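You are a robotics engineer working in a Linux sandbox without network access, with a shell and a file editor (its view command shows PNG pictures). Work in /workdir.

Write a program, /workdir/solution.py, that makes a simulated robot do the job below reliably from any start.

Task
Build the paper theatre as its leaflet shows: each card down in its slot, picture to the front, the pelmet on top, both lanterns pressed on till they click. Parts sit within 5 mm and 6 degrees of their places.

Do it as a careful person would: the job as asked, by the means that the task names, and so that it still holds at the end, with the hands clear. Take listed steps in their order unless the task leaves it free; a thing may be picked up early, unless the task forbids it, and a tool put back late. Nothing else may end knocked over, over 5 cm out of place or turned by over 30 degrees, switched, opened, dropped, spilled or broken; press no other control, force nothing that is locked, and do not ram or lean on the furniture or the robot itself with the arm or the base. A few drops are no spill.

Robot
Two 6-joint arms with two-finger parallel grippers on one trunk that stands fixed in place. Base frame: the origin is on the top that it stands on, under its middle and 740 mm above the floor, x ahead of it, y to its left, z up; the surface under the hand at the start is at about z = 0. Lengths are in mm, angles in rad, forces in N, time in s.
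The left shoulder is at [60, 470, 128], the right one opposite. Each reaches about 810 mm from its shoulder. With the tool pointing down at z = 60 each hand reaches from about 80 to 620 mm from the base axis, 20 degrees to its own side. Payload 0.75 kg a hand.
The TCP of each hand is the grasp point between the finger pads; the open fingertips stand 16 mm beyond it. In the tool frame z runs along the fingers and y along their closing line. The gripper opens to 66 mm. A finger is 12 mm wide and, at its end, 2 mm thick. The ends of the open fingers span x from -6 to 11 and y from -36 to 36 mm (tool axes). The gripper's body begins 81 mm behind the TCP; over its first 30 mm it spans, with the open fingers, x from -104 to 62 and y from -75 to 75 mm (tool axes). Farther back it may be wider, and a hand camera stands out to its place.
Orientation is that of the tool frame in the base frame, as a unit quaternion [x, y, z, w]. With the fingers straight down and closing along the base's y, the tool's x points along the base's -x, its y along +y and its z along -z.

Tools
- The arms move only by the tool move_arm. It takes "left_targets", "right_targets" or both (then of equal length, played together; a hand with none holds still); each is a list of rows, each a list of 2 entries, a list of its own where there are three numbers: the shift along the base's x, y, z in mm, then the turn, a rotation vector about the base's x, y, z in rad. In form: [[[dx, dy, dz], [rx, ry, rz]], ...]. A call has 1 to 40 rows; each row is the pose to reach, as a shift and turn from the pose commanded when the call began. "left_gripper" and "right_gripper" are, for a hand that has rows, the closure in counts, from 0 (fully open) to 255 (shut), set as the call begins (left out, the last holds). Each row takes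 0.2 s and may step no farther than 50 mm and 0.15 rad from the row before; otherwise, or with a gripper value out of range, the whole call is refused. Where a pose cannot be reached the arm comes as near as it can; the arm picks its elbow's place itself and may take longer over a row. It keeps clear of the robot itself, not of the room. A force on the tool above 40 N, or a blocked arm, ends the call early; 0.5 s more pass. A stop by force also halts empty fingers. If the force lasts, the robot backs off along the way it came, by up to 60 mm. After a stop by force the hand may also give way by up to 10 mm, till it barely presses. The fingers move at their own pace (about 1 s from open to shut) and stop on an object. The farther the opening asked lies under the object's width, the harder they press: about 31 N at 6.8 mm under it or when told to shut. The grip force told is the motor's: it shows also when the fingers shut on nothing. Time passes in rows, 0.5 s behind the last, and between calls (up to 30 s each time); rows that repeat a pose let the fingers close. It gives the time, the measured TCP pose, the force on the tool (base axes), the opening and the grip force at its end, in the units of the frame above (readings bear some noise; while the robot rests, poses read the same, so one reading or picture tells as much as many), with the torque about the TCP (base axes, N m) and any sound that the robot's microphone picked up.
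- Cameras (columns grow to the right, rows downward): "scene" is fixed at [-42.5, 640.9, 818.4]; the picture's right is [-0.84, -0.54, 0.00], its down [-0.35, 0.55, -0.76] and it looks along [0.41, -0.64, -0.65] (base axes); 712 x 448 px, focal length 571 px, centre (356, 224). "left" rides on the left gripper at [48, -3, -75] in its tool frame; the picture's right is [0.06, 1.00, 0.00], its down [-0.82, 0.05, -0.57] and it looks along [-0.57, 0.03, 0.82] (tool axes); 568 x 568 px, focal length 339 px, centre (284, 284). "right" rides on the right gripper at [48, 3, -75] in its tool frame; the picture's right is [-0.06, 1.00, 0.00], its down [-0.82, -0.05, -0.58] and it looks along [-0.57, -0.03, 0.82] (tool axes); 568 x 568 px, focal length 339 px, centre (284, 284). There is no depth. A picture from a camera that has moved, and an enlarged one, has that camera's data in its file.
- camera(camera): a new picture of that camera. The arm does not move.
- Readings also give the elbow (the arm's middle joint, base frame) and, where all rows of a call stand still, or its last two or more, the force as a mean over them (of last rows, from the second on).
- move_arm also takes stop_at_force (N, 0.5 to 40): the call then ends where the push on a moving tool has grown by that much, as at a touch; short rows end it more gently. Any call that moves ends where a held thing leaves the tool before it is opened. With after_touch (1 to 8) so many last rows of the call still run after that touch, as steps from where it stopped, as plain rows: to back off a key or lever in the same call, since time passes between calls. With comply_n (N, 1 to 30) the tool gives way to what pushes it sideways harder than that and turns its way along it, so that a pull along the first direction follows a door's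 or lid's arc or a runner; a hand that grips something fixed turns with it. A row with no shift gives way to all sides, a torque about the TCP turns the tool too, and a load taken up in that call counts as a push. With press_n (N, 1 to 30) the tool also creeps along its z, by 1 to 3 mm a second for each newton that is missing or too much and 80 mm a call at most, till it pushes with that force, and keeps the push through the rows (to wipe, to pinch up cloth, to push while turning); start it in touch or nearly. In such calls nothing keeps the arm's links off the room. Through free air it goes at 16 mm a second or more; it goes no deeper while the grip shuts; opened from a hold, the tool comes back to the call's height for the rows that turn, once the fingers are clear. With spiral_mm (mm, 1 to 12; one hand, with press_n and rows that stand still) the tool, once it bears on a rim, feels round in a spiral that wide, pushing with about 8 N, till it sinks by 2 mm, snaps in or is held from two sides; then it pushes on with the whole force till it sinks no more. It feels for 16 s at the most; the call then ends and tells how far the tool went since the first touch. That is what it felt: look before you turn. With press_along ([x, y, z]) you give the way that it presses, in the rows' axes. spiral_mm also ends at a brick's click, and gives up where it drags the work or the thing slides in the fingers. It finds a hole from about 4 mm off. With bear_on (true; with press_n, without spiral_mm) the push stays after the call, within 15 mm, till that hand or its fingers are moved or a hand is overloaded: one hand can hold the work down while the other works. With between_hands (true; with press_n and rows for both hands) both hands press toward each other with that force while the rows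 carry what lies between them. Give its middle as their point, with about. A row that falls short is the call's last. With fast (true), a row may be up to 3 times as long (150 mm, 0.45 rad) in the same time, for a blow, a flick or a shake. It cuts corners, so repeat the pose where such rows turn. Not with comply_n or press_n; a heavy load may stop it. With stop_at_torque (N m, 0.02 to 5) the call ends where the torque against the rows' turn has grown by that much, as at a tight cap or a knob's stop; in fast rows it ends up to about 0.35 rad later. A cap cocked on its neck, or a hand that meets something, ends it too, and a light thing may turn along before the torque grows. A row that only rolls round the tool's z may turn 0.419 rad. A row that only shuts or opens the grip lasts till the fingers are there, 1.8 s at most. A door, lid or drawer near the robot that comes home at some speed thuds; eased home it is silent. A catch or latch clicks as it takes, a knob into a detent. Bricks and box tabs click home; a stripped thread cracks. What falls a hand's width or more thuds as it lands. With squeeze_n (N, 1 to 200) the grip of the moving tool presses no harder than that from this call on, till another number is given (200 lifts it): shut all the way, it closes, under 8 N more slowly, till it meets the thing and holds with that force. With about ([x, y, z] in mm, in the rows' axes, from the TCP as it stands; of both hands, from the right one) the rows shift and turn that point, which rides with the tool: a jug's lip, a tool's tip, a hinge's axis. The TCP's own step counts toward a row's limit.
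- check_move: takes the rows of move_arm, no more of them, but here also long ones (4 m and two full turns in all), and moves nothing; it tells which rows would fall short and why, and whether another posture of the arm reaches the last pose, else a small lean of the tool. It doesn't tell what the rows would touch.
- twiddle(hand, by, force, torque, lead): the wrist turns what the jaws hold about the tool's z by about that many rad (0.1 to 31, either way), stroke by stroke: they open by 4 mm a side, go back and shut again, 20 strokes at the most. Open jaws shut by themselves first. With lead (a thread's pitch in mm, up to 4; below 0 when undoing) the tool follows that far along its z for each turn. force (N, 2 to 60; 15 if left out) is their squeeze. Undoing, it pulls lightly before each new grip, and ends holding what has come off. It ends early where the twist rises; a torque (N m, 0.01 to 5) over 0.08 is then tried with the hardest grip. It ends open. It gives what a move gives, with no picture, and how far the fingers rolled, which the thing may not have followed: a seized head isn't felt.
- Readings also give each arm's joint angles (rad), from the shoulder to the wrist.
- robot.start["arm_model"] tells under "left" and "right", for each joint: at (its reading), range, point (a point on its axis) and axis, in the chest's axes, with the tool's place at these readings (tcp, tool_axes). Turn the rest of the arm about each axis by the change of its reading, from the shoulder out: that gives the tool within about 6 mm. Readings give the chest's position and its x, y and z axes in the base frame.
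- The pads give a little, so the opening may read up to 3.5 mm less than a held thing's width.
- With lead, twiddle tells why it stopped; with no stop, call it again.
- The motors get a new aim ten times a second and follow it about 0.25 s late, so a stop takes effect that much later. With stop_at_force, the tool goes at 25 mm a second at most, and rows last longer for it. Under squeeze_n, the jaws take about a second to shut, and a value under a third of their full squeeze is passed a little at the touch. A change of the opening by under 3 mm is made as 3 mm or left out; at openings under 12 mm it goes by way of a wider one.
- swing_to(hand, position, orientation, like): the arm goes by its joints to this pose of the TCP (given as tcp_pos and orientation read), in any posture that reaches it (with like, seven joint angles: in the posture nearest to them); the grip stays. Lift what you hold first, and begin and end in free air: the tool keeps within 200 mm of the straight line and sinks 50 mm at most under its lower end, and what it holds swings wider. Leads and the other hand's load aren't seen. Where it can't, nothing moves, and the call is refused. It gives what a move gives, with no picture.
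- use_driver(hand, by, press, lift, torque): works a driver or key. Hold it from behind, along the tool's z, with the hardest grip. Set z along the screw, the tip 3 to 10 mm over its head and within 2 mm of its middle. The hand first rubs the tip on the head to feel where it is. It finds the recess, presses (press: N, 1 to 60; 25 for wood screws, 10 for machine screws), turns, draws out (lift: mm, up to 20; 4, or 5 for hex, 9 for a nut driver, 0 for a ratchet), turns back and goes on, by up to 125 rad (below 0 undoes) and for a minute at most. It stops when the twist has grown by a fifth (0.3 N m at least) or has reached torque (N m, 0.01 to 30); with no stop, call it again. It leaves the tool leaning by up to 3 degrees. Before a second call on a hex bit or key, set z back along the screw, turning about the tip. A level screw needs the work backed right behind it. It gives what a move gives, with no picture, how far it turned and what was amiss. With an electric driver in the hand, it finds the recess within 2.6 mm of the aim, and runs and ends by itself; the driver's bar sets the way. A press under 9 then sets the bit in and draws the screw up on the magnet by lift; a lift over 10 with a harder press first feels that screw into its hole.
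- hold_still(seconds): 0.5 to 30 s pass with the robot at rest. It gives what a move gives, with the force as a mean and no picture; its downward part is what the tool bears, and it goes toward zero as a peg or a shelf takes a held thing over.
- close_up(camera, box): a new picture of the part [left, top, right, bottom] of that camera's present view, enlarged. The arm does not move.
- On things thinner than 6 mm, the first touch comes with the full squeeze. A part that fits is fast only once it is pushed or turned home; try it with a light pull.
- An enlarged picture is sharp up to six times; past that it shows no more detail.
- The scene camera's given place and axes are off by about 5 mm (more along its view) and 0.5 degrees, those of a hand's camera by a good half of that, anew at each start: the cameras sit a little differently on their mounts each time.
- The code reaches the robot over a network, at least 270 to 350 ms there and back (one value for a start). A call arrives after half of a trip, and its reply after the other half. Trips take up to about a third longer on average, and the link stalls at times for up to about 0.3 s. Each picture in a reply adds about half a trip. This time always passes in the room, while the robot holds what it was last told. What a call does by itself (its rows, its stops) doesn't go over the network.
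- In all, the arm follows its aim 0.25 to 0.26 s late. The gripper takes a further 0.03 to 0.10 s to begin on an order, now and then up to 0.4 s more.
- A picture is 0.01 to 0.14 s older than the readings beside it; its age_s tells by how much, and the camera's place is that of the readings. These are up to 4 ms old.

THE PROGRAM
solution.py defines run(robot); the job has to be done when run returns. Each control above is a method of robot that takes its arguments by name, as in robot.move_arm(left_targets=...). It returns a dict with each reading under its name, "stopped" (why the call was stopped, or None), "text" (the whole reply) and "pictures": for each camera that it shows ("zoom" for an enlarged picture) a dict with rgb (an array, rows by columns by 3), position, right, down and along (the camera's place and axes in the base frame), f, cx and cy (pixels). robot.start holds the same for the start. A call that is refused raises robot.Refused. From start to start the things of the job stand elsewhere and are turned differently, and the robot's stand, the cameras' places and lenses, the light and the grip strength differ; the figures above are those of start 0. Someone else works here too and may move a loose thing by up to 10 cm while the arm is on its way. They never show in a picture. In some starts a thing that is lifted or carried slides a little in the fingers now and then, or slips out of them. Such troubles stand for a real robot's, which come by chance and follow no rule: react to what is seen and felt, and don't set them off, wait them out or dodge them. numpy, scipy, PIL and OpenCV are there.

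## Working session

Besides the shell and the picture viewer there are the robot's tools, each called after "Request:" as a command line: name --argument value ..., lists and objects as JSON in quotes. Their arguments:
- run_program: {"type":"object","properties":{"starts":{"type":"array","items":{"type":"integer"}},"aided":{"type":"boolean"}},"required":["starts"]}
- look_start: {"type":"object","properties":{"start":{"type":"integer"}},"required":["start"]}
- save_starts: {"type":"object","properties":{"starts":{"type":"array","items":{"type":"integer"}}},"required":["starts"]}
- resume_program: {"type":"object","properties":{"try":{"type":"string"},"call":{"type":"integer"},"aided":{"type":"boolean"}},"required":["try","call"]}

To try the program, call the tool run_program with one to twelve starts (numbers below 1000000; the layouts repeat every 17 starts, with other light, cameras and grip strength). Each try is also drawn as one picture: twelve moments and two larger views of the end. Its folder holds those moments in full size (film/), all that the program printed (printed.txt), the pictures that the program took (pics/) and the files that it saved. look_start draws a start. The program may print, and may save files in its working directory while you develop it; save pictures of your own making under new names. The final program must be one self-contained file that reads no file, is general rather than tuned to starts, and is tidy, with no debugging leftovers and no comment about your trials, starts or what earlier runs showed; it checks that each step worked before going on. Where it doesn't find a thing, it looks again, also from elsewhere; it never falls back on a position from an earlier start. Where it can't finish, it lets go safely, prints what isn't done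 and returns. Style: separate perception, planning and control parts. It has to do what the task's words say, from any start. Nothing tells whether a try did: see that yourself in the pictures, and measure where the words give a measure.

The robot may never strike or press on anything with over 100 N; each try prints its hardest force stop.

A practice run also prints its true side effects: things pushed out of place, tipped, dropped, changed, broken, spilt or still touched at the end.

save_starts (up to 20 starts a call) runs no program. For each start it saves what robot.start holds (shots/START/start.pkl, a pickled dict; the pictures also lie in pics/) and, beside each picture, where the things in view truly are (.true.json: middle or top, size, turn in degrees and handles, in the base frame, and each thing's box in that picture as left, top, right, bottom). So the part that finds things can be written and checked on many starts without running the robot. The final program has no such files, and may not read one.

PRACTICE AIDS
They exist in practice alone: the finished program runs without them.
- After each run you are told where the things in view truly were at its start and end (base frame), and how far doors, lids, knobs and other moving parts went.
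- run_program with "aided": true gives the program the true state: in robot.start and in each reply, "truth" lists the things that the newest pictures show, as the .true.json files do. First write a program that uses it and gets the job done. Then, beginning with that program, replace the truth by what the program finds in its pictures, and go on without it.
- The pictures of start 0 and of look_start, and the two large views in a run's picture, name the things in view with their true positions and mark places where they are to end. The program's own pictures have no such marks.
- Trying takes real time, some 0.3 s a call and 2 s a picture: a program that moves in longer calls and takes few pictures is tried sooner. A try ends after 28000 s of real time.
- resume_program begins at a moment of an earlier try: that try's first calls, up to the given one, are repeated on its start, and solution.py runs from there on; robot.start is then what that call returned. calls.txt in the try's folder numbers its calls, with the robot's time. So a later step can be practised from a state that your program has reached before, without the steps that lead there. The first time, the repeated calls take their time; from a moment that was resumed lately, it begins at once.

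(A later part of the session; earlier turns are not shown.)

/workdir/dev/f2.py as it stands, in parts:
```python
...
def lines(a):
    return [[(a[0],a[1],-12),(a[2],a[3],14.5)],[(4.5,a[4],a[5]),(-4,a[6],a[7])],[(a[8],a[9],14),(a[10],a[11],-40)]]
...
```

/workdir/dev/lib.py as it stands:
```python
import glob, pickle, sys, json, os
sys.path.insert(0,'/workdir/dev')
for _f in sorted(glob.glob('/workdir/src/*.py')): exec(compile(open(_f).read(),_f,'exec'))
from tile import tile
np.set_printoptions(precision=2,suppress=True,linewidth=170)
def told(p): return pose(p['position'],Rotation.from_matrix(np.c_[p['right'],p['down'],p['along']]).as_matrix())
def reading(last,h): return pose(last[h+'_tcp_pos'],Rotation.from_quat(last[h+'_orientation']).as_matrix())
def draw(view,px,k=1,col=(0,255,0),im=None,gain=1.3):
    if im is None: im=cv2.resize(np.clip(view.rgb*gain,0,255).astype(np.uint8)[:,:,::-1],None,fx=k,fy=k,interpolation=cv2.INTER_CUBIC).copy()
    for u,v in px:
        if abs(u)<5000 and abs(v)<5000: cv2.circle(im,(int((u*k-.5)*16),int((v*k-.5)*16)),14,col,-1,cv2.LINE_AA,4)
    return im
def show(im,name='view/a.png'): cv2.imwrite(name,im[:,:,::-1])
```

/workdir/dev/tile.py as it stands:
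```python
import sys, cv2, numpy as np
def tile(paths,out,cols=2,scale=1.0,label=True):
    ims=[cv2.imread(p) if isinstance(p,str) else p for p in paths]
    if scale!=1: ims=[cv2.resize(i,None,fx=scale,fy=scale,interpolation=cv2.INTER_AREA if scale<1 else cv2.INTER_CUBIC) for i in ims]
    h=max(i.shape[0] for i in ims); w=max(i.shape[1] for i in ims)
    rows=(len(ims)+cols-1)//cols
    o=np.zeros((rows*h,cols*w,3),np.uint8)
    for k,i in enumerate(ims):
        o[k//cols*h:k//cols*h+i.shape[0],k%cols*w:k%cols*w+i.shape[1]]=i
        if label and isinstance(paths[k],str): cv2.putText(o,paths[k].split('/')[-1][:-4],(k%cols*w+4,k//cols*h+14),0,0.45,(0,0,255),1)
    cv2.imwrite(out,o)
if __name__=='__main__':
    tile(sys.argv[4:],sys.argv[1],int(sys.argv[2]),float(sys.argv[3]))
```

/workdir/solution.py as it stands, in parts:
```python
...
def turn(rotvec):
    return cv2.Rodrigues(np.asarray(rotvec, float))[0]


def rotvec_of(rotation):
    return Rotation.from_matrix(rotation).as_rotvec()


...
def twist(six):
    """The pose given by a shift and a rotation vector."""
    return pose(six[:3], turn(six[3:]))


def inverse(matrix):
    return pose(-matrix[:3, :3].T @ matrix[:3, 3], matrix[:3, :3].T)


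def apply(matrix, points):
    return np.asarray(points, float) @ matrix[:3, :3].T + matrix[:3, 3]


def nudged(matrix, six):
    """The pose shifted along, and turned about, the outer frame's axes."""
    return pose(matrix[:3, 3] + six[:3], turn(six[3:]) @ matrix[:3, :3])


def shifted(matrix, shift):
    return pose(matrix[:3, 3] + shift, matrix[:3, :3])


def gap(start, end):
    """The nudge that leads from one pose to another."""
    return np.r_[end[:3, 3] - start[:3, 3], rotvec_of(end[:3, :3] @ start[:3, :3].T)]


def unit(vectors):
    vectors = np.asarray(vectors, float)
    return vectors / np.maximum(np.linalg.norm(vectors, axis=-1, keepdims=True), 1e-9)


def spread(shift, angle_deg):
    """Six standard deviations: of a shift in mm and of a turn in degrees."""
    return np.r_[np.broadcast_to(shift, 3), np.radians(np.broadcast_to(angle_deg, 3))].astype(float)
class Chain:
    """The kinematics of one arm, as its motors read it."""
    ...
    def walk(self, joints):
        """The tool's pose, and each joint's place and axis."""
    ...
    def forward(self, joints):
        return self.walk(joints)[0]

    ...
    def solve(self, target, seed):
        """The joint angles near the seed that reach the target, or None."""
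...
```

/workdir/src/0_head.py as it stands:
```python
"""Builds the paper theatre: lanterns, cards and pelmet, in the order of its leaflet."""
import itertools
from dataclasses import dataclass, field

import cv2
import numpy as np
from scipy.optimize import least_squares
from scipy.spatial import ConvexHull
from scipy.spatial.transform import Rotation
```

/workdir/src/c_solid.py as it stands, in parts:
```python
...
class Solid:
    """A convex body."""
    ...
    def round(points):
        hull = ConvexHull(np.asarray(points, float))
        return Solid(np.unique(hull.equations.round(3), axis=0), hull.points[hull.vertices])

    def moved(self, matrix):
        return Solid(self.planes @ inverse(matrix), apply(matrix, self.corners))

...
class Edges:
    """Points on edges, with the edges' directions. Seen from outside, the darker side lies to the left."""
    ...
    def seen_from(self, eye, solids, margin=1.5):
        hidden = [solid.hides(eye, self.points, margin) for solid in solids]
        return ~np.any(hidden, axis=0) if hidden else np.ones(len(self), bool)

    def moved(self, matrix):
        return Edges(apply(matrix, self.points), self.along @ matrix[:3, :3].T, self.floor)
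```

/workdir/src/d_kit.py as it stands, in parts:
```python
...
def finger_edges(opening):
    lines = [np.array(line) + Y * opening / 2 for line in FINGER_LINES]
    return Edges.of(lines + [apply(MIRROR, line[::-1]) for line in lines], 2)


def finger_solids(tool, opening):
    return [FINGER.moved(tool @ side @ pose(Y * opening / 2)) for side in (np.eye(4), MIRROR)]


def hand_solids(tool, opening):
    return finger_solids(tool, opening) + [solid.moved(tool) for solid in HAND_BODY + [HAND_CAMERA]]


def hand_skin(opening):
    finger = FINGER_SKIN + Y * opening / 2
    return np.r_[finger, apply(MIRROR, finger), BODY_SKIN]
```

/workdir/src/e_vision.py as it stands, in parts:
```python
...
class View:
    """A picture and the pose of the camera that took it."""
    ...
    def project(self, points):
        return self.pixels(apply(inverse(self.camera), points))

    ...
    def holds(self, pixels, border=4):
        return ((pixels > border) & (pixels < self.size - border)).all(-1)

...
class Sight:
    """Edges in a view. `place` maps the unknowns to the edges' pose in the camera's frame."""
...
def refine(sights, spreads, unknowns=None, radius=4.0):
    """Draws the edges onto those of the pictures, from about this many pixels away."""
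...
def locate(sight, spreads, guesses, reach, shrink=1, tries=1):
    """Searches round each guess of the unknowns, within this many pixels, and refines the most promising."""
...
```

```bash
cd /workdir && cat > src/f_percept.py <<'E'
# ======================================================================================================
# Perception: the arms' true poses, and the things on the table
# ======================================================================================================


def placement(x, y, yaw, height):
    return pose([x, y, height], turn(Z * yaw))


class Calibration:
    """Where an arm's tool and camera truly are, given the angles that its motors read."""
    SPREADS = np.r_[[0.07] * 6, spread(3, 0.6), spread(1.5, 0.3)]

    def __init__(self, chain, mount):
        self.chain, self.mount = chain, mount
        self.adopt(np.zeros(18))

    def adopt(self, errors):
        self.offsets, self.base, self.flange = errors[:6], twist(errors[6:12]), twist(errors[12:])

    def tool(self, joints):
        return self.base @ self.chain.forward(joints + self.offsets) @ self.flange

    def camera(self, joints):
        return self.tool(joints) @ self.mount

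    def joints(self, tool, seed):
        solved = self.chain.solve(inverse(self.base) @ tool @ inverse(self.flange), seed + self.offsets)
        return None if solved is None else solved - self.offsets

    def learn_mount(self, view, opening):
        """Finds the camera's place on the hand from the outline of the fingers."""
        sight = Sight(view, finger_edges(opening), lambda error: inverse(self.mount @ twist(error)))
        fit = refine([sight], spread([2, 2, 4], 0.3), radius=14)
        if fit.shares[0] > 0.7:
            self.mount = self.mount @ twist(fit.unknowns)
        return fit.shares[0] > 0.7

    def learn_arm(self, sightings, stage):
        """Fits the arm's errors to sightings of the stage. Gives the stage's pose and each sighting's misfit."""
        guess = np.r_[stage[:2, 3], rotvec_of(stage[:3, :3])[2]]
        weights = [np.linalg.cholesky(np.linalg.inv(0.1 * doubt + np.diag(spread(0.15, 0.03) ** 2))).T
                   for _, _, doubt in sightings]

        def misfits(values):
            self.adopt(values[3:] * self.SPREADS)
            board = placement(*(guess + values[:3] * [100, 100, 1]), STAGE_TOP)
            return board, np.array([weight @ gap(np.eye(4), inverse(board @ camera) @ self.camera(joints))
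                                    for (joints, camera, _), weight in zip(sightings, weights)])

        best = least_squares(lambda values: np.r_[misfits(values)[1].ravel(), values], np.zeros(21), ftol=1e-4).x
        board, misfit = misfits(best)
        return board, np.linalg.norm(misfit, axis=1)


def visible(view, edges, where, solids):
    """Those edges of a thing at this pose that no solid hides from the camera."""
    return edges[edges.moved(where).seen_from(view.camera[:3, 3], solids)]


def sight_of(view, edges, where):
    """A sight whose unknowns shift and turn the thing in its own frame."""
    relative = inverse(view.camera) @ where
    return Sight(view, edges, lambda change: relative @ twist(change))


def pixels_per_mm(view, where):
    return view.focal / np.linalg.norm(where[:3, 3] - view.camera[:3, 3])


def planar_guesses(spacing, count, yaw_deg, heights=(0,)):
    steps = spacing * (np.arange(count) - (count - 1) / 2)
    return [np.array([x, y, z, 0, 0, yaw]) for x in steps for y in steps for z in heights
            for yaw in np.radians(np.arange(-yaw_deg, yaw_deg + 1, 3))]


def discover_stage(view, near):
    """The stage's rough pose, searched for widely by a camera whose own pose is only roughly known."""
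    sight = sight_of(view, STAGE.marks[::2], near)
    fit = locate(sight, spread([200, 200, 15], [4, 4, 30]), planar_guesses(110, 5, 30, (-12, 12)),
                 70 * pixels_per_mm(view, near), shrink=2, tries=6)
    in_view = view.holds(sight.pixels(fit.unknowns)).mean()
    return near @ twist(fit.unknowns) if fit.shares[0] * in_view > 0.6 else None


def sight_stage(view, stage, solids):
    """The camera's pose in the frame of the bare stage, with its covariance, or None."""
    sight = Sight(view, visible(view, STAGE.marks, stage, solids),
                  lambda error: inverse(view.camera @ twist(error)) @ stage)
    guesses = [np.r_[0, 0, depth, 0, 0, roll] for depth in (-12, 0, 12) for roll in np.radians(np.arange(-9, 9.1, 1.5))]
    fit = locate(sight, spread(12, 4), guesses, 70, tries=2)
    if fit.shares[0] * view.holds(sight.pixels(fit.unknowns)).sum() < 0.6 * len(STAGE.marks):
        return None
    return inverse(sight.place(fit.unknowns)), fit.doubt


def stage_edges(view, stage):
    """The slots, and the rim of the top: it is brighter than the stage's sides and darker than the table."""
    eye, rim = apply(inverse(stage), view.camera[:3, 3]), STAGE.rim
    facing = ((eye - rim.points) * np.cross(Z, rim.along)).sum(1) > 0
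    return STAGE.marks + Edges(rim.points, rim.along * np.where(facing, 1, -1)[:, None], np.where(facing, 0.7, 0))


def find_board(view, edges, near, reach, yaw_deg):
    """The pose of a level board that lies within this reach of where it is expected, and the share of it seen."""
    count = int(np.ceil(reach / 55))
    fit = locate(sight_of(view, edges, near), spread([reach, reach, 0.4], [0.1, 0.1, yaw_deg + 1]),
                 planar_guesses(110, count, yaw_deg), min(reach, 70) * pixels_per_mm(view, near),
                 shrink=1 if count == 1 else 2, tries=count ** 2)
    found = near @ twist(fit.unknowns)
    return found, fit.shares[0] * view.holds(view.project(apply(found, edges.points))).mean()


def find_standing(view, card, near, solids):
    """The pose of a card that stands in a slot, where it may lean, and the share of it seen."""
    edges = visible(view, card.edges, near, solids)
    if len(edges) < 25:
        return near, 0.0
    guesses = [np.r_[0, 0, 0, 0, lean, 0] for lean in (-0.03, 0, 0.03)]
    fit = locate(sight_of(view, edges, near), spread([0.03, 1, 1], [0.5, 0.5, 0.03]), guesses,
                 6 * pixels_per_mm(view, near))
    return near @ twist(fit.unknowns), fit.shares[0]


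def find_held(view, card, tool, hold, solids):
    """The pose of a card in the tool's frame, and the share of it seen. It can slide and swing between the fingers."""
    pinch = apply(inverse(hold), FINGERTIP)
    relative = inverse(view.camera) @ tool @ hold

    def slid(change):
        return pose(pinch + [0, change[0], change[1]], turn(X * change[2])) @ pose(-pinch)

    edges = visible(view, card.edges, tool @ hold, solids)
    if len(edges) < 25:
        return hold, 0.0
    guesses = [np.array([0, 0, swing]) for swing in np.radians(np.arange(-20, 20.1, 2))]
    fit = locate(Sight(view, edges, lambda change: relative @ slid(change)), [8, 8, 0.2], guesses,
                 14 * pixels_per_mm(view, tool @ hold), shrink=2, tries=2)
    return hold @ slid(fit.unknowns), fit.shares[0]
E
cat > src/g_plan.py <<'E'
# ======================================================================================================
# Planning: where things are, how to take them and where to look from
# ======================================================================================================

ARM_SIGN = {'left': 1, 'right': -1}
CARD_OPENING = 15.0     # between the fingers, as they come down over a card or leave it
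HOVER = 4.0             # between a part and its place, before it goes in
HEADROOM = 20.0         # between a travelling hand and the tallest thing
FIXTURES = [Solid.round(box(*sides)) for sides in (
    ([-500, 1000], [-1000, 1000], [-50, 0]), ([-45, 45], [-45, 45], [0, 900]),
    ([-60, 170], [360, 580], [0, 170]), ([-60, 170], [-580, -360], [0, 170]))]


class Trouble(Exception):
    """A step could not be done."""


@dataclass(eq=False)
class Thing:
    """A board on the table, or a part and the board that it stands on."""
    kind: object
    local: np.ndarray
    board: object = None

    @property
    def pose(self):
        return self.local if self.board is None else self.board.pose @ self.local

    @property
    def solid(self):
        return self.kind.solid.moved(self.pose)


class World:
    def __init__(self):
        self.stage, self.things = None, []

    def solids(self, *without):
        return [thing.solid for thing in self.things if thing not in without]

    def obstacles(self, *without):
        return FIXTURES + self.solids(*without)

    def ceiling(self):
        tallest = max(card.height for card, *_ in CARD_STEPS) + STAGE_TOP
        return max([tallest] + [solid.corners[:, 2].max() for solid in self.solids()]) + HEADROOM


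def clearance(points, solids, limit=25.0):
    return min(solid.distance(points, limit) for solid in solids)


def between(start, end, step):
    """Poses along the straight way, without the first."""
    way = gap(start, end)
    count = max(1, int(np.ceil(max(np.linalg.norm(way[:3]), 300 * np.linalg.norm(way[3:])) / step)))
    return [nudged(start, way * i / count) for i in range(1, count + 1)]


def swept(skin, poses, step=15.0):
    along = poses[:1] + [at for start, end in zip(poses, poses[1:]) for at in between(start, end, step)]
    return np.vstack([apply(at, skin) for at in along])


def raised(tool, ceiling):
    """The tool's pose, straight up from this one, at which the whole hand is over the ceiling."""
    return shifted(tool, Z * max(0.0, ceiling - apply(tool, FINGERTIP)[2] + 10))


def posture(calibration, tool):
    """The joint angles for a tool pose, with the elbow up and bent and the wrist well away from straight, or None."""
    wrist = apply(tool, [0, 0, -200]) - calibration.chain.points[0]
    waist = np.arctan2(wrist[1], wrist[0])
    roll = (waist - np.arctan2(-tool[1, 0], -tool[0, 0]) + np.pi) % (2 * np.pi) - np.pi
    joints = calibration.joints(tool, np.array([waist, 0, 1.6, 0, 1.4, np.clip(roll, -2.8, 2.8)]))
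    if joints is None or joints[2] < 0.55 or joints[4] < 0.3 or abs(joints[3]) > 1.6:
        return None
    limits = calibration.chain.limits
    return joints if (joints > limits[:, 0] + 0.12).all() and (joints < limits[:, 1] - 0.12).all() else None


def arm_points(calibration, joints):
    """A sparse cloud over the hand and along the arm's links."""
    _, places, _ = calibration.chain.walk(joints)
    links = np.r_[np.linspace(places[1], places[2], 5), np.linspace(places[2], places[4], 6)]
    return np.r_[links, apply(calibration.tool(joints), hand_skin(66)[::12])]


def apart(points, others):
    return cdist(points, others).min(initial=np.inf) > 70


def looking(calibration, target, azimuth_deg, elevation_deg, distance, lift_deg=0.0):
    """The tool pose whose camera sees the target from the front, or from this far round to the left of it."""
    azimuth, elevation = np.radians([azimuth_deg, elevation_deg])
    along = np.array([np.cos(azimuth) * np.cos(elevation), -np.sin(azimuth) * np.cos(elevation), -np.sin(elevation)])
    right = unit(np.cross(Z, along))
    rotation = np.c_[right, np.cross(along, right), along] @ turn(-X * np.radians(lift_deg))
    return pose(target - along * distance, rotation) @ inverse(calibration.mount)


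def vantages(world, calibration, edges, solids, avoid=np.zeros((0, 3))):
    """Postures from which these edges are seen well, the best first. The arm keeps clear of the points to avoid."""
    target, ranked = (edges.points.min(0) + edges.points.max(0)) / 2, []
    obstacles, ceiling, skin = world.obstacles(), world.ceiling(), hand_skin(66)
    for azimuth, elevation, distance in itertools.product(range(-60, 61, 15), (25, 35, 48), (230, 290, 350, 420)):
        tool = looking(calibration, target, azimuth, elevation, distance, 6)
        hand = apply(tool, skin)
        if hand[:, 2].min() < ceiling or clearance(hand, obstacles, 40) < 40:
            continue
        eye = (tool @ calibration.mount)[:3, 3]
        seen = edges.seen_from(eye, solids + finger_solids(tool, 66) + FIXTURES[1:]).mean()
        ranked.append((seen - (azimuth / 90) ** 2 - distance / 900 - elevation / 250, tool))
    for _, tool in sorted(ranked, key=lambda entry: -entry[0]):
        joints = posture(calibration, tool)
        if joints is not None and apart(arm_points(calibration, joints), avoid):
            yield joints


def survey_poses(calibration, sign, stage):
    """Tool poses that see the stage in postures like those of the work, and others to spare."""
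    views = [(25, 62, 300, 8), (90, 58, 260, 14), (60, 45, 340, 18), (95, 42, 330, 10), (40, 42, 330, 4),
             (75, 72, 270, 18), (110, 52, 300, 20), (10, 75, 330, 10), (60, 35, 420, 10), (90, 36, 400, 16),
             (45, 55, 380, 12), (75, 50, 400, 6)]
    return [looking(calibration, stage[:3, 3], sign * azimuth, *rest) for azimuth, *rest in views]


def pinching(point, sign, tilt):
    """The tool's pose in a card's frame, with the fingertips at this point. The hand leans toward its own side."""
    rotation = turn(-X * sign * tilt) @ np.c_[sign * Y, sign * X, -Z]
    return pose(point, rotation) @ pose(-FINGERTIP)


@dataclass
class Transfer:
    """How a part goes from where it stands to its place."""
    side: str
    hold: np.ndarray     # the part's pose in the tool's frame
    height: float        # of the part's frame while it is carried
    cloud: np.ndarray    # what the arm passes through

    def tool(self, where):
        return where @ inverse(self.hold)

    def aloft(self, where):
        return self.tool(shifted(where, Z * (self.height - where[2, 3])))


def plan_transfer(world, calibrations, part, goal):
    """The arm, grip, tilt and carrying height that leave the most room."""
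    start, others, ceiling = part.pose, world.obstacles(part), world.ceiling()
    skin, ranked = hand_skin(CARD_OPENING), []
    grips = list(enumerate(part.kind.grips))
    for (side, calibration), (rank, point), tilt in itertools.product(calibrations.items(), grips, range(0, 49, 8)):
        grip = pinching(point, ARM_SIGN[side], np.radians(tilt))
        ends = [start @ grip, goal @ grip]
        postures = [posture(calibration, tool) for tool in ends + [raised(tool, ceiling) for tool in ends]]
        if any(joints is None for joints in postures):
            continue
        room = min(clearance(swept(skin, [tool, raised(tool, ceiling)]), others, 6) for tool in ends)
        stretch = max(0.0, 1.0 - min(joints[2] for joints in postures))
        ranked.append((room - tilt / 16 - 4 * stretch - 0.3 * rank, side, grip, postures))
    for _, side, grip, postures in sorted(ranked, key=lambda entry: -entry[0]):
        transfer = Transfer(side, inverse(grip), 0.0, None)
        load = np.r_[skin[::3], apply(transfer.hold, part.kind.skin)]
        for transfer.height in np.arange(max(start[2, 3], goal[2, 3]) + TAB_DEPTH + 25, ceiling + 40, 15):
            way = [transfer.aloft(start), transfer.aloft(goal)]
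            if clearance(swept(load, way), others) >= 18:
                break
        postures += [posture(calibrations[side], tool) for tool in way]
        if all(joints is not None for joints in postures):
            transfer.cloud = np.vstack([arm_points(calibrations[side], joints) for joints in postures])
            return transfer
    raise Trouble(f'neither arm can take the {part.kind.name} to its place')
E
cat > src/h_control.py <<'E'
# ======================================================================================================
# Control: the arms, their grippers and their cameras
# ======================================================================================================

FULL_OPENING = 66.0
PLAY = np.array([0.002, 0.017, 0.006, 0.002, 0.003, 0.003])   # how far friction lets each joint trail its aim
ROW_SHIFT, ROW_TURN, MOST_ROWS = 48.0, 0.14, 40


class Link:
    """The robot and its latest readings."""

    def __init__(self, robot):
        self.robot, self.readings = robot, robot.start

    def call(self, name, **arguments):
        reply = getattr(self.robot, name)(**arguments)
        if 'left_tcp_pos' in reply:
            self.readings = reply
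        return reply


def camera_pose(picture):
    axes = np.c_[picture['right'], picture['down'], picture['along']]
    return pose(picture['position'], Rotation.from_matrix(axes).as_matrix())


class Arm:
    """One arm. Its poses are true ones: it makes up for its calibration and for the friction in its joints."""

    def __init__(self, link, side):
        start = link.robot.start
        self.link, self.side = link, side
        self.chain = Chain(start['arm_model'][side], pose(start['chest position']))
        self.lens = View(start['pictures'][side], None)
        self.told_mount = inverse(self.told_tool()) @ camera_pose(start['pictures'][side])
        self.calibration = Calibration(self.chain, self.told_mount)
        self.aim = self.joints
        self.sag, self.play = np.zeros(6), PLAY.copy()

    def read(self, name):
        return np.array(self.link.readings[f'{self.side}_{name}'])

    def told_tool(self):
        return pose(self.read('tcp_pos'), Rotation.from_quat(self.read('orientation')).as_matrix())

    def joints_for(self, told_tool):
        angles = self.read('joint angles')[self.chain.moving]
        solved = self.chain.solve(told_tool, angles)
        return angles if solved is None else solved

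    @property
    def joints(self):
        return self.joints_for(self.told_tool())

    @property
    def tool(self):
        return self.calibration.tool(self.joints)

    @property
    def opening(self):
        return float(self.read('gripper_width'))

    def look(self, points=None):
        """A new view, enlarged to these points if any are given, and the joint angles that it was taken at."""
        if points is None:
            picture = self.link.call('camera', camera=self.side)['pictures'][self.side]
        else:
            pixels = self.lens.pixels(apply(inverse(self.calibration.camera(self.joints)), points))
            half = np.clip(np.ptp(pixels, axis=0).max() / 2, self.lens.size[0] / 10, self.lens.size[0] / 2)
            middle = np.clip((pixels.min(0) + pixels.max(0)) / 2, half, self.lens.size - half)
            corners = [int(value) for value in np.r_[middle - half, middle + half]]
            picture = self.link.call('close_up', camera=self.side, box=corners)['pictures']['zoom']
        joints = self.joints_for(camera_pose(picture) @ inverse(self.told_mount))
        return View(picture, self.calibration.camera(joints)), joints

    def send(self, aims, **options):
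        """Commands these joint aims as rows, cut to the length that a row and a call may have."""
        origin = self.chain.forward(self.aim)
        rows = []
        for aim in aims:
            step = gap(self.chain.forward(self.aim), self.chain.forward(aim))
            count = int(max(np.linalg.norm(step[:3]) / ROW_SHIFT, np.linalg.norm(step[3:]) / ROW_TURN) * 1.1) + 1
            rows += [self.chain.forward(at) for at in np.linspace(self.aim, aim, count + 1)[1:]]
            self.aim = aim
        for first in range(0, len(rows), MOST_ROWS):
            batch = rows[first:first + MOST_ROWS]
            targets = [gap(origin, row).reshape(2, 3).tolist() for row in batch]
            reply = self.link.call('move_arm', **{f'{self.side}_targets': targets}, **options)
            origin = batch[-1]
            if reply['stopped']:
                self.aim = self.joints + self.sag
                break
        return reply

    def grip(self, opening, rows=1, **options):
        closure = int(np.clip(round(255 * (1 - opening / FULL_OPENING)), 0, 255))
        self.send([self.aim] * rows, **{f'{self.side}_gripper': closure}, **options)

    def drive(self, path, free=True, **options):
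        """Takes the joints through these angles, leading each by its play. In free air it learns that play."""
        start = joints = self.joints
        first = lead = np.clip((self.aim - joints - self.sag) / self.play, -1, 1)
        aims = []
        for goal in path:
            change = goal - joints
            before, lead = lead, np.where(np.abs(change) > 0.0003, np.sign(change), lead)
            if not aims and np.abs((lead - before) * self.play).max() > 0.004 and np.abs(change).max() > 0.01:
                aims.append(joints + self.sag + lead * self.play)
            aims.append(goal + self.sag + lead * self.play)
            joints = goal
        reply = self.send(aims + aims[-1:], **options)
        if free and not reply['stopped']:
            short = joints - self.joints
            short = np.where(np.abs(lead) == 1, short, 0)
            turned_back = (first * lead < -0.5) & (np.abs(joints - start).max() < 0.06)
            play = np.clip(self.play + np.where(turned_back, lead * short / 3, 0), PLAY / 3, PLAY * 2)
            self.sag, self.play = self.sag + short - lead * (play - self.play), play
        return reply

    def follow(self, tools, step=40.0, **options):
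        """Moves the tool through these poses in straight lines."""
        joints, path = self.joints, []
        for start, end in zip([self.tool] + tools, tools):
            for tool in between(start, end, step):
                joints = self.calibration.joints(tool, joints)
                if joints is None:
                    raise Trouble(f'the {self.side} arm cannot reach that far')
                path.append(joints)
        return self.drive(path, **options)

    def trim(self, point, target):
        """Brings a point that rides with the tool to the target, by the three big joints alone."""
        joints = self.joints
        at = apply(self.calibration.tool(joints), point)
        slopes = np.array([apply(self.calibration.tool(joints + step), point) - at for step in 1e-4 * np.eye(6)[:3]]).T
        self.drive([joints + np.r_[np.linalg.solve(slopes * 1e4, target - at), 0, 0, 0]])

    def settle(self, tool, point, tolerance, tolerance_deg, tries=6):
        """Moves to a pose till a point that rides with the tool is within the tolerance. Tells whether it is."""
        for attempt in range(tries + 1):
            miss = apply(tool, point) - apply(self.tool, point)
            askew = (np.abs(gap(self.tool, tool)[3:]) > np.radians(tolerance_deg)).any()
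            if not askew and (np.abs(miss) <= tolerance).all():
                return True
            if attempt == tries:
                return False
            if askew or np.linalg.norm(miss) > 5:
                self.follow([tool], step=8)
            else:
                self.trim(point, apply(tool, point))
E
sed -i 's/^from scipy.spatial import ConvexHull/from scipy.spatial import ConvexHull\nfrom scipy.spatial.distance import cdist/; s/dataclass, field/dataclass/' src/0_head.py
cat > src/i_job.py <<'E'
# ======================================================================================================
# The job
# ======================================================================================================

SURVEY_VIEWS = 7
LOOKOUTS = [('right', 290, -110), ('left', 290, 110), ('right', 330, -330), ('left', 330, 330)]


def note(*words):
    pass


class Builder:
    def __init__(self, robot):
        link = Link(robot)
        self.arms = {side: Arm(link, side) for side in ARM_SIGN}
        self.world = World()
        self.racks = {}
        self.cards = {}

    def other(self, arm):
        return self.arms['left' if arm.side == 'right' else 'right']

    def arm_beside(self, where):
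        return self.arms['left' if where[1, 3] > self.world.stage.pose[1, 3] else 'right']

    def hiders(self, viewer, *without):
        """What may stand in this arm's line of sight."""
        other = self.other(viewer)
        return (self.world.solids(self.world.stage, *self.racks.values(), *without) + FIXTURES[1:]
                + finger_solids(viewer.tool, viewer.opening) + hand_solids(other.tool, other.opening))

    # ---------------------------------------------------------------------------------- getting about

    def rise(self, arm):
        high = raised(arm.tool, self.world.ceiling())
        if high[2, 3] - arm.tool[2, 3] > 15:
            arm.follow([high])

    def park(self, arm):
        parked = pose([260, ARM_SIGN[arm.side] * 520, 290], np.c_[-X, Y, -Z])
        self.travel(arm, posture(arm.calibration, parked), make_way=False)

    def travel(self, arm, goal, opening=FULL_OPENING, make_way=True):
        """Takes an empty hand over everything to this posture; the other arm makes way if it must."""
        self.rise(arm)
        start, other = arm.joints, self.other(arm)
        shares = np.linspace(0, 1, int(np.abs(goal - start).max() / 0.11) + 3)[1:]
        path = [start + (goal - start) * share for share in shares]
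        passed = np.vstack([arm_points(arm.calibration, joints) for joints in path[::2] + [goal]])
        if make_way and not apart(passed, arm_points(other.calibration, other.joints)):
            self.park(other)
        closure = int(round(255 * (1 - opening / FULL_OPENING)))
        reply = arm.drive(path + [goal], **{f'{arm.side}_gripper': closure})
        note('travel', arm.side, goal, 'off', 1e3 * (arm.joints - goal), reply['stopped'])
        if reply['stopped'] or np.abs(arm.joints - goal).max() > 0.1:
            raise Trouble(f'the {arm.side} arm was stopped on its way: {reply["stopped"]}')

    # ---------------------------------------------------------------------------------- getting to know the table

    def find_stage(self):
        for side, x, y in LOOKOUTS:
            arm, near = self.arms[side], placement(x, y, 0, STAGE_TOP)
            self.travel(arm, posture(arm.calibration, looking(arm.calibration, near[:3, 3], 35 * ARM_SIGN[side], 68, 430, 8)))
            found = discover_stage(arm.look()[0], near)
            if found is not None:
                return placement(*found[:2, 3], rotvec_of(found[:3, :3])[2], STAGE_TOP)
        raise Trouble('the stage is nowhere in sight')

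    def calibrate(self, arm, stage):
        """Learns the arm's errors from views of the stage. Gives the stage's pose as this arm has it."""
        calibration, sightings, mounted = arm.calibration, [], False
        for tool in 2 * survey_poses(calibration, ARM_SIGN[arm.side], stage):
            goal = posture(calibration, tool)
            hand = apply(tool, hand_skin(FULL_OPENING))
            if goal is None or hand[:, 2].min() < self.world.ceiling() or clearance(hand, FIXTURES, 40) < 40:
                note('skip', goal is None, hand[:, 2].min())
                continue
            self.travel(arm, goal)
            view, joints = arm.look()
            mounted = mounted or calibration.learn_mount(view, arm.opening)
            view.camera = calibration.camera(joints)
            seen = sight_stage(view, stage, finger_solids(arm.tool, arm.opening)) if mounted else None
            if seen is None:
                note('not seen', mounted)
                continue
            sightings.append((joints, *seen))
            stage, misfits = calibration.learn_arm(sightings, stage)
            note('calibrate', arm.side, stage[:3, 3], misfits)
            if len(sightings) == SURVEY_VIEWS:
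                return stage
        raise Trouble(f'the {arm.side} camera does not see the stage well enough')

    def survey(self):
        for arm in self.arms.values():
            self.rise(arm)
        self.park(self.arms['left'])
        rough = self.find_stage()
        right, left = self.arms['right'], self.arms['left']
        stage = self.calibrate(right, rough)
        stage_for_left = self.calibrate(left, stage)
        left.calibration.base = stage @ inverse(stage_for_left) @ left.calibration.base
        self.world.stage = Thing(STAGE, stage)
        self.world.things.append(self.world.stage)
        self.find_racks()

    def rack_edges(self, number):
        edges = RACK.rim
        for card, rack, slot, _ in CARD_STEPS:
            if rack == number:
                edges += card.edges[::4].moved(pose([*slot, 0]))
        return edges

    def find_racks(self):
        for side, aside in (('left', 240), ('right', -240), ('left', 400), ('right', -400)):
            arm, near = self.arms[side], self.world.stage.pose @ pose([20, aside, RACK_TOP - STAGE_TOP])
            goal = next(vantages(self.world, arm.calibration, RACK.rim.moved(near), []), None)
            if goal is None:
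                continue
            self.travel(arm, goal)
            view = arm.look()[0]
            for number in {0, 1} - set(self.racks):
                found, share = find_board(view, self.rack_edges(number), near, 160, 21)
                note('rack', number, found[:3, 3], share)
                if share > 0.45:
                    self.racks[number] = Thing(RACK, found)
            if len(self.racks) == 2:
                break
        else:
            raise Trouble('the racks are not in sight')
        self.cards = [Thing(card, pose([*slot, 0]), self.racks[rack]) for card, rack, slot, _ in CARD_STEPS]
        self.world.things += list(self.racks.values()) + self.cards

    # ---------------------------------------------------------------------------------- cards

    def find_card(self, part):
        arm = self.arm_beside(part.pose)
        edges = part.kind.edges.moved(part.pose)
        hiders = self.world.solids(part, part.board)
        for goal in itertools.islice(vantages(self.world, arm.calibration, edges, hiders), 0, 9, 3):
            self.travel(arm, goal)
            view = arm.look(np.r_[edges.points - 40, edges.points + 40])[0]
            found, share = find_standing(view, part.kind, part.pose, self.hiders(arm, part))
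            note('card', part.kind.name, gap(part.pose, found) * [1, 1, 1, 57, 57, 57], share)
            if share > 0.6:
                return
        raise Trouble(f'the {part.kind.name} is not in its rack')

    def place_card(self, part, slot):
        world, card = self.world, part.kind
        self.find_card(part)
        goal = world.stage.pose @ slot
        transfer = plan_transfer(world, {side: arm.calibration for side, arm in self.arms.items()}, part, goal)
        arm = self.arms[transfer.side]
        viewer = self.other(arm)
        note('plan', arm.side, 'tilt', np.degrees(np.arccos(-transfer.hold[2, 2])), inverse(transfer.hold)[:3, 3], transfer.height)
        hover = shifted(goal, Z * (TAB_DEPTH + HOVER))
        hiders = world.solids(part, world.stage) + hand_solids(transfer.tool(hover), 3)
        self.travel(viewer, next(vantages(world, viewer.calibration, card.edges.moved(hover), hiders, transfer.cloud)))

        taking = transfer.tool(part.pose)
        self.travel(arm, posture(arm.calibration, raised(taking, world.ceiling())), CARD_OPENING + 5)
        tips = apply(transfer.hold, [0, 0, 0])
        above = shifted(taking, Z * (card.height - apply(inverse(transfer.hold), FINGERTIP)[2] + 10))
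        arm.follow([above])
        note('above', gap(arm.tool, above) * [1, 1, 1, 57, 57, 57])
        arm.settle(above, FINGERTIP, [1, 1.5, 3], 1.0, 3)
        arm.follow([taking], step=12)
        note('taking', gap(arm.tool, taking) * [1, 1, 1, 57, 57, 57])
        arm.settle(taking, FINGERTIP, [0.8, 1.5, 1.2], 0.7, 3)
        note('taking', gap(arm.tool, taking) * [1, 1, 1, 57, 57, 57])
        arm.grip(0, 3)
        note('gripped', arm.opening, gap(arm.tool, taking) * [1, 1, 1, 57, 57, 57], arm.read('gripper_force'))
        held = inverse(arm.tool) @ part.pose
        slide = gap(np.eye(4), inverse(transfer.hold) @ held)
        transfer.hold = transfer.hold @ twist(slide * [0, 1, 1, 1, 0, 0])
        arm.follow([shifted(taking, Z * 18)], step=6, free=False)
        arm.follow([transfer.aloft(part.pose), transfer.aloft(goal), transfer.tool(shifted(hover, Z * 14))], step=30)
        world.things.remove(part)
        tab = lambda: apply(transfer.hold, [0, 0, -TAB_DEPTH])
        for attempt in range(3):
            arm.follow([transfer.tool(shifted(hover, Z * 3))], step=5)
            view = viewer.look(apply(hover, box([-30, 30], [-card.tab / 2 - 45, card.tab / 2 + 45], [-30, card.height + 10])))[0]
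            stage, share = find_board(view, visible(view, stage_edges(view, world.stage.pose), world.stage.pose, self.hiders(viewer)), world.stage.pose, 4, 0)
            note('stage', gap(world.stage.pose, stage) * [1, 1, 1, 57, 57, 57], share)
            hold, share = find_held(view, card, arm.tool, transfer.hold, self.hiders(viewer))
            note('held', gap(np.eye(4), inverse(transfer.hold) @ hold) * [1, 1, 1, 57, 57, 57], share)
            own = arm.look()[0]
            stage, share = find_board(own, visible(own, stage_edges(own, world.stage.pose), world.stage.pose, self.hiders(arm)), world.stage.pose, 4, 0)
            note('own stage', gap(world.stage.pose, stage) * [1, 1, 1, 57, 57, 57], share)
            transfer.hold = hold
            yaw = min(1.0, np.degrees(0.8 / card.tab))
            for _ in range(6):
                done = arm.settle(transfer.tool(hover), tab(), [0.35, 0.6, 1.5], [1, 0.8, yaw], 1)
                note('  settle', gap(arm.tool @ hold @ pose(-Z * 12), hover @ pose(-Z * 12)) * [1, 1, 1, 57, 57, 57], 1e3 * arm.play)
                if done:
                    break
            part_way = transfer.tool(shifted(goal, Z * 5))
            arm.follow([part_way], step=3, free=False)
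            note('  enter', gap(arm.tool @ hold @ pose(-Z * 12), goal @ pose(-Z * 7)) * [1, 1, 1, 57, 57, 57], arm.read('contact_force'))
            if (arm.tool @ hold)[2, 3] - goal[2, 3] < 8:
                break
        arm.follow([transfer.tool(shifted(goal, -Z * 1.5))], step=4, free=False)
        note('  home', gap(arm.tool @ hold, goal) * [1, 1, 1, 57, 57, 57], arm.read('contact_force'))
        arm.grip(CARD_OPENING, 2)
        part.board, part.local = world.stage, slot
        world.things.append(part)
        arm.follow([shifted(arm.tool, Z * 30)], step=8, free=False)
        self.rise(arm)
        view = viewer.look(apply(hover, box([-30, 30], [-card.tab / 2 - 45, card.tab / 2 + 45], [-30, card.height + 10])))[0]
        found, share = find_standing(view, card, goal, self.hiders(viewer, part))
        note('placed', card.name, gap(goal, found) * [1, 1, 1, 57, 57, 57], share)

    def build(self):
        self.survey()
        for part, (_, _, _, slot) in zip(self.cards, CARD_STEPS):
            self.place_card(part, pose([*slot, 0]))


def run(robot):
    Builder(robot).build()
E
cat > dev/devtail.py <<'E'


# ---------------------------------------------------------------- development wrapper
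import pickle as _pickle, traceback as _traceback
np.set_printoptions(precision=2, suppress=True, linewidth=200)
_LOG, _NOTES = [], []


def note(*words):
    _NOTES.append(f'[{len(_LOG)}] ' + ' '.join(f'{w:.2f}' if isinstance(w, (float, np.floating)) else str(w) for w in words))


def _strip(reply):
    reply = dict(reply)
    if reply.get('pictures'):
        reply['pictures'] = {k: {**p, 'rgb': cv2.imencode('.png', p['rgb'])[1]} for k, p in reply['pictures'].items()}
    return reply


class _Recorder:
    def __init__(self, robot):
        self._robot, self.start, self.Refused = robot, robot.start, robot.Refused

    def __getattr__(self, name):
        def call(**arguments):
            reply = getattr(self._robot, name)(**arguments)
            _LOG.append((name, arguments, _strip(reply)))
            return reply
        return call


_run = run


def run(robot):
    try:
        _run(_Recorder(robot))
    except BaseException:
        print(_traceback.format_exc()[-900:])
    finally:
        _pickle.dump((_strip(robot.start), _LOG), open('log.pkl', 'wb'))
        open('notes.txt', 'w').write('\n'.join(_NOTES) + '\n')
E
cat > dev/build.py <<'E'
"""python3 dev/build.py [final] [extra.py]: concatenates src/*.py into solution.py (final: without note() lines and wrapper)"""
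import glob, re, sys
parts=[open(f).read().strip('\n') for f in sorted(glob.glob('/workdir/src/*.py'))]
text='\n\n\n'.join(parts)+'\n'
if 'final' in sys.argv:
    text=text.replace('def note(*words):\n    pass\n\n\n','')
    text=''.join(l for l in text.splitlines(True) if not re.match(r'\s*note\(',l))
else:
    for f in sys.argv[1:]: text+='\n\n'+open(f).read()
    text+=open('/workdir/dev/devtail.py').read()
compile(text,'solution.py','exec')
open('/workdir/solution.py','w').write(text)
print(len(text.splitlines()),'lines')
E
python3 dev/build.py
cat > dev/fake.py <<'E'
"""Dry run of the planner with perfect arms: python3 dev/fake.py"""
exec(open('/workdir/dev/lib.py').read())
import time
st=pickle.load(open('shots/12/start.pkl','rb'))
class R: start=st
b=Builder(R); cal={s:a.calibration for s,a in b.arms.items()}
for S in ((299,-110),(299,-160),(249,-60),(299,-60),(249,-160)):
    w=World(); w.stage=Thing(STAGE,placement(*S,0,22)); racks=[Thing(RACK,placement(S[0]+20,S[1]+d,0,16)) for d in(238,-238)]
    cards=[Thing(c,pose([*s,0]),racks[r]) for c,r,s,_ in CARD_STEPS]; w.things=[w.stage]+racks+cards
    print(S)
    for s in cal:
        print('  ',s,[int(posture(cal[s],t) is not None)+2*int(apply(t,hand_skin(66))[:,2].min()>w.ceiling() and clearance(apply(t,hand_skin(66)),FIXTURES,40)>=40) for t in survey_poses(cal[s],ARM_SIGN[s],w.stage.pose)])
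    for p,(c,_,_,slot) in zip(cards,CARD_STEPS):
        t0=time.time(); goal=w.stage.pose@pose([*slot,0])
        try: t=plan_transfer(w,cal,p,goal)
        except Trouble as e: print(e); continue
        t1=time.time(); g=inverse(t.hold); o='left' if t.side=='right' else 'right'; hover=shifted(goal,Z*16)
        room=[clearance(swept(hand_skin(CARD_OPENING),[x@g,raised(x@g,w.ceiling())]),w.obstacles(p)) for x in(p.pose,goal)]
        hid=w.solids(p,w.stage)+hand_solids(t.tool(hover),3)
        q=next(vantages(w,cal[o],c.edges.moved(hover),hid,t.cloud)); eye=cal[o].camera(q)[:3,3]; d=eye-hover[:3,3]
        print(f'   {c.name:14s}{t.side:6s} tilt {np.degrees(np.arccos(-t.hold[2,2])):3.0f} tip',apply(g,FINGERTIP).round(),'h',t.height,'room',np.array(room),'elbow',posture(cal[t.side],goal@g)[2].round(2),'eye',eye.round(),'az %.0f seen %.2f'%(np.degrees(np.arctan2(d[1],-d[0])),c.edges.moved(hover).seen_from(eye,hid).mean()),'%.1f %.1f'%(t1-t0,time.time()-t1))
        p.board,p.local=w.stage,pose([*slot,0])
E
python3 dev/fake.py
```

```text
1224 lines
(299, -110)
   left [2, 0, 3, 2, 1, 2, 2, 2, 3, 2, 3, 3]
   right [3, 1, 3, 3, 3, 3, 3, 3, 1, 3, 3, 3]
   flower bed    left   tilt  24 tip [ 0. 24.  7.] h 74.0 room [4.97 4.97] elbow 1.26 eye [ -15. -184.  248.] az -15 seen 0.86 0.6 0.1
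   goose         right  tilt  24 tip [ 0. -8. 30.] h 59.0 room [25.   12.18] elbow 1.94 eye [113. 213. 305.] az 60 seen 0.75 0.2 0.2
   owl           left   tilt  40 tip [ 0.  0. 32.] h 119.0 room [25.    8.44] elbow 1.22 eye [  56. -196.  233.] az -15 seen 0.85 0.2 0.1
   cake          left   tilt  32 tip [ 0. -0. 38.] h 104.0 room [22.19  4.2 ] elbow 1.11 eye [  83. -171.  332.] az -15 seen 0.67 0.2 0.1
   hills         left   tilt  32 tip [ 0. 40. 36.] h 59.0 room [10.5  20.77] elbow 1.26 eye [ 104. -171.  231.] az -15 seen 0.78 0.8 0.1
   fir tree      right  tilt   0 tip [ 0.  0. 72.] h 149.0 room [25.   18.45] elbow 1.3 eye [151. 215. 236.] az 60 seen 0.81 0.2 0.3
   fir tree      right  tilt   0 tip [ 0.  0. 72.] h 179.0 room [22.38 23.45] elbow 1.71 eye [169.  83. 400.] az 60 seen 0.80 0.2 0.4
   blossom tree  right  tilt   0 tip [ 0.  0. 74.] h 164.0 room [25.    6.61] elbow 1.26 eye [113. 258. 325.] az 60 seen 0.83 0.4 0.3
   blossom tree  right  tilt   0 tip [ 0.  0. 80.] h 119.0 room [25.    7.17] elbow 1.82 eye [145.  63. 397.] az 60 seen 0.84 0.4 0.4
   night sky     left   tilt  32 tip [ 0. 45. 98.] h 59.0 room [25. 25.] elbow 1.08 eye [ 130. -241.  220.] az -30 seen 0.56 0.6 0.1Traceback (most recent call last):
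  File "/workdir/dev/fake.py", line 20, in <module>
    q=next(vantages(w,cal[o],c.edges.moved(hover),hid,t.cloud)); eye=cal[o].camera(q)[:3,3]; d=eye-hover[:3,3]
StopIteration
```

```bash
cd /workdir && wc -l src/*.py && python3 - <<'E'
import re
s=open('src/g_plan.py').read()
a=s.index('def arm_points'); b=s.index('def pinching')
s=s[:a]+'''def arm_points(calibration, joints):
    """A sparse cloud over the hand and along the arm's links."""
    _, places, _ = calibration.chain.walk(joints)
    links = np.r_[np.linspace(places[1], places[2], 5), np.linspace(places[2], places[4], 8)]
    return np.r_[links, apply(calibration.tool(joints), hand_skin(FULL_OPENING)[::12])]


def apart(points, others):
    return cdist(points, others).min(initial=np.inf) > 65


def straight(calibration, joints, tools, step):
    """The joint angles that take the tool through these poses in straight lines."""
    path = []
    for start, end in zip([calibration.tool(joints)] + tools, tools):
        for tool in between(start, end, step):
            joints = calibration.joints(tool, joints)
            if joints is None:
                raise Trouble('an arm cannot reach that far')
            path.append(joints)
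    return path


def route(world, calibration, start, goal):
    """The joint angles that take an empty hand from one posture to another, over everything where it has to."""
    obstacles, skin = world.obstacles(), hand_skin(FULL_OPENING)
    ends = [calibration.tool(start), calibration.tool(goal)]
    room = min([35] + [clearance(apply(tool, skin), obstacles, 35) - 3 for tool in ends])
    direct = world.surveyed
    for ceiling in [0] * direct + [world.ceiling(), world.ceiling() + 60]:
        up, down = [[joints] + straight(calibration, joints, [raised(tool, ceiling)], 40)
                    for joints, tool in zip((start, goal), ends)]
        across = list(np.linspace(up[-1], down[-1], int(np.abs(up[-1] - down[-1]).max() / 0.11) + 3))
        if clearance(swept(skin, [calibration.tool(joints) for joints in across], 30), obstacles, 35) >= max(room, 15):
            break
    path = up + across + down[::-1]
    return [joints for before, joints in zip(path, path[1:]) if np.abs(joints - before).max() > 1e-4] or [goal]


def looking(calibration, target, azimuth_deg, elevation_deg, distance, lift_deg=0.0, roll_deg=0.0):
    """The tool pose whose camera sees the target from the front, or from this far round to the left of it."""
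    azimuth, elevation, lift, roll = np.radians([azimuth_deg, elevation_deg, lift_deg, roll_deg])
    along = np.array([np.cos(azimuth) * np.cos(elevation), -np.sin(azimuth) * np.cos(elevation), -np.sin(elevation)])
    right = unit(np.cross(Z, along))
    rotation = np.c_[right, np.cross(along, right), along] @ turn(Z * roll) @ turn(-X * lift)
    return pose(target - along * distance, rotation) @ inverse(calibration.mount)


def free_posture(world, calibration, tool):
    """The joint angles for a pose at which the hand and arm are well clear of everything, or None."""
    hand = apply(tool, hand_skin(FULL_OPENING))
    lowest = 60 if world.surveyed else world.ceiling()
    if hand[:, 0].min() < -70 or hand[:, 2].min() < lowest or clearance(hand, world.obstacles(), 35) < 35:
        return None
    joints = posture(calibration, tool)
    if joints is None or posture(calibration, raised(tool, world.ceiling())) is None:
        return None
    return joints if TRUNK.distance(arm_points(calibration, joints)[:13], 60) >= 60 else None


def vantages(world, calibration, edges, solids, avoid=np.zeros((0, 3))):
    """Postures from which these edges are seen well, the best first. The arm keeps clear of the points to avoid."""
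    target, ranked = (edges.points.min(0) + edges.points.max(0)) / 2, []
    for azimuth, elevation, distance in itertools.product(range(-70, 71, 14), (22, 34, 48), (190, 240, 300, 370, 450)):
        eye = (looking(calibration, target, azimuth, elevation, distance) @ calibration.mount)[:3, 3]
        merit = edges.seen_from(eye, solids + [TRUNK]).mean() - (azimuth / 90) ** 2 - distance / 1500 - elevation / 250
        ranked += [(merit - abs(roll) / 1500, azimuth, elevation, distance, roll) for roll in (0, -55, 55)]
    for _, azimuth, elevation, distance, roll in sorted(ranked, reverse=True):
        tool = looking(calibration, target, azimuth, elevation, distance, 8, roll)
        eye = (tool @ calibration.mount)[:3, 3]
        if edges.seen_from(eye, finger_solids(tool, FULL_OPENING)).mean() < 0.85:
            continue
        joints = free_posture(world, calibration, tool)
        if joints is not None and apart(arm_points(calibration, joints), avoid):
            yield joints


def survey_postures(world, calibration, sign, stage):
    """Postures that see the stage from near by, each as unlike the earlier ones as may be."""
    options = []
    for azimuth, elevation, roll in itertools.product((10, 40, 65, 90, 110), (38, 55, 72), (0, -40, 40)):
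        tools = (looking(calibration, stage[:3, 3], sign * azimuth, elevation, distance, 10, roll)
                 for distance in (260, 310, 360, 410))
        postures = (free_posture(world, calibration, tool) for tool in tools)
        options += itertools.islice((joints for joints in postures if joints is not None), 1)
    chosen = [np.mean(options, axis=0)]
    while options:
        novelty = cdist(options, chosen).min(1)
        chosen.append(options.pop(novelty.argmax() if len(chosen) > 1 else novelty.argmin()))
        yield chosen[-1]


'''+s[b:]
s=s.replace('''FIXTURES = [Solid.round(box(*sides)) for sides in (
    ([-500, 1000], [-1000, 1000], [-50, 0]), ([-45, 45], [-45, 45], [0, 900]),
    ([-60, 170], [360, 580], [0, 170]), ([-60, 170], [-580, -360], [0, 170]))]''','''TRUNK = Solid.round([(40 * np.cos(angle), 40 * np.sin(angle), z) for angle in np.arange(8) * np.pi / 4 for z in (0, 900)])
FIXTURES = [TRUNK] + [Solid.round(box(*sides)) for sides in (
    ([-500, 1000], [-1000, 1000], [-50, 0]), ([-60, 150], [380, 560], [0, 170]), ([-60, 150], [-560, -380], [0, 170]))]''')
s=s.replace("self.stage, self.things = None, []","self.stage, self.things, self.surveyed = None, [], False")
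s=s.replace("CARD_OPENING = 15.0 ","FULL_OPENING = 66.0\nCARD_OPENING = 15.0 ")
open('src/g_plan.py','w').write(s)
s=open('src/h_control.py').read()
s=s.replace("FULL_OPENING = 66.0\n","")
a=s.index("        joints, path = self.joints, []"); b=s.index("    def trim")
s=s[:a]+"        return self.drive(straight(self.calibration, self.joints, tools, step), **options)\n\n"+s[b:]
open('src/h_control.py','w').write(s)
s=open('src/i_job.py').read()
s=s.replace("FIXTURES[1:]","[TRUNK]")
a=s.index("        self.rise(arm)\n        start, other"); b=s.index("        passed = ")
s=s[:a]+"        path, other = route(self.world, arm.calibration, arm.joints, goal), self.other(arm)\n"+s[b:]
s=s.replace("reply = arm.drive(path + [goal], ","reply = arm.drive(path, ")
a=s.index("        for tool in 2 * survey_poses"); b=s.index("            self.travel(arm, goal)\n            view, joints")
s=s[:a]+"        for goal in survey_postures(self.world, calibration, ARM_SIGN[arm.side], stage):\n"+s[b:]
s=s.replace("        for arm in self.arms.values():\n            self.rise(arm)\n","")
s=s.replace("self.world.things += list(self.racks.values()) + self.cards","self.world.things += list(self.racks.values()) + self.cards\n        self.world.surveyed = True")
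open('src/i_job.py','w').write(s)
s=open('dev/fake.py').read()
a=s.index("        print('  ',s,[int"); b=s.index("    for p,(c,_")
s=s[:a]+"        Q=list(survey_postures(w,cal[s],ARM_SIGN[s],w.stage.pose)); print('  ',s,len(Q),np.std(Q[:7],0),[int(np.linalg.norm(cal[s].camera(q)[:3,3]-w.stage.pose[:3,3])) for q in Q[:7]])\n    w.surveyed=True\n"+s[b:]
s=s.replace("((299,-110),(299,-160),(249,-60),(299,-60),(249,-160))","((299,-160),(249,-60),(249,-160))")
open('dev/fake.py','w').write(s)
E
python3 dev/fake.py
```

```text
   10 src/0_head.py
   56 src/a_geometry.py
   41 src/b_chain.py
   74 src/c_solid.py
  150 src/d_kit.py
  148 src/e_vision.py
  139 src/f_percept.py
  174 src/g_plan.py
  151 src/h_control.py
  221 src/i_job.py
 1164 total
(299, -160)
   left 7 [0.22 0.25 0.43 0.27 0.34 0.53] [310, 410, 360, 360, 310, 310, 360]
   right 42 [0.7  0.26 0.28 0.46 0.25 1.65] [309, 359, 359, 359, 259, 409, 259]Traceback (most recent call last):
  File "/workdir/dev/fake.py", line 21, in <module>
    q=next(vantages(w,cal[o],c.edges.moved(hover),hid,t.cloud)); eye=cal[o].camera(q)[:3,3]; d=eye-hover[:3,3]
StopIteration
```

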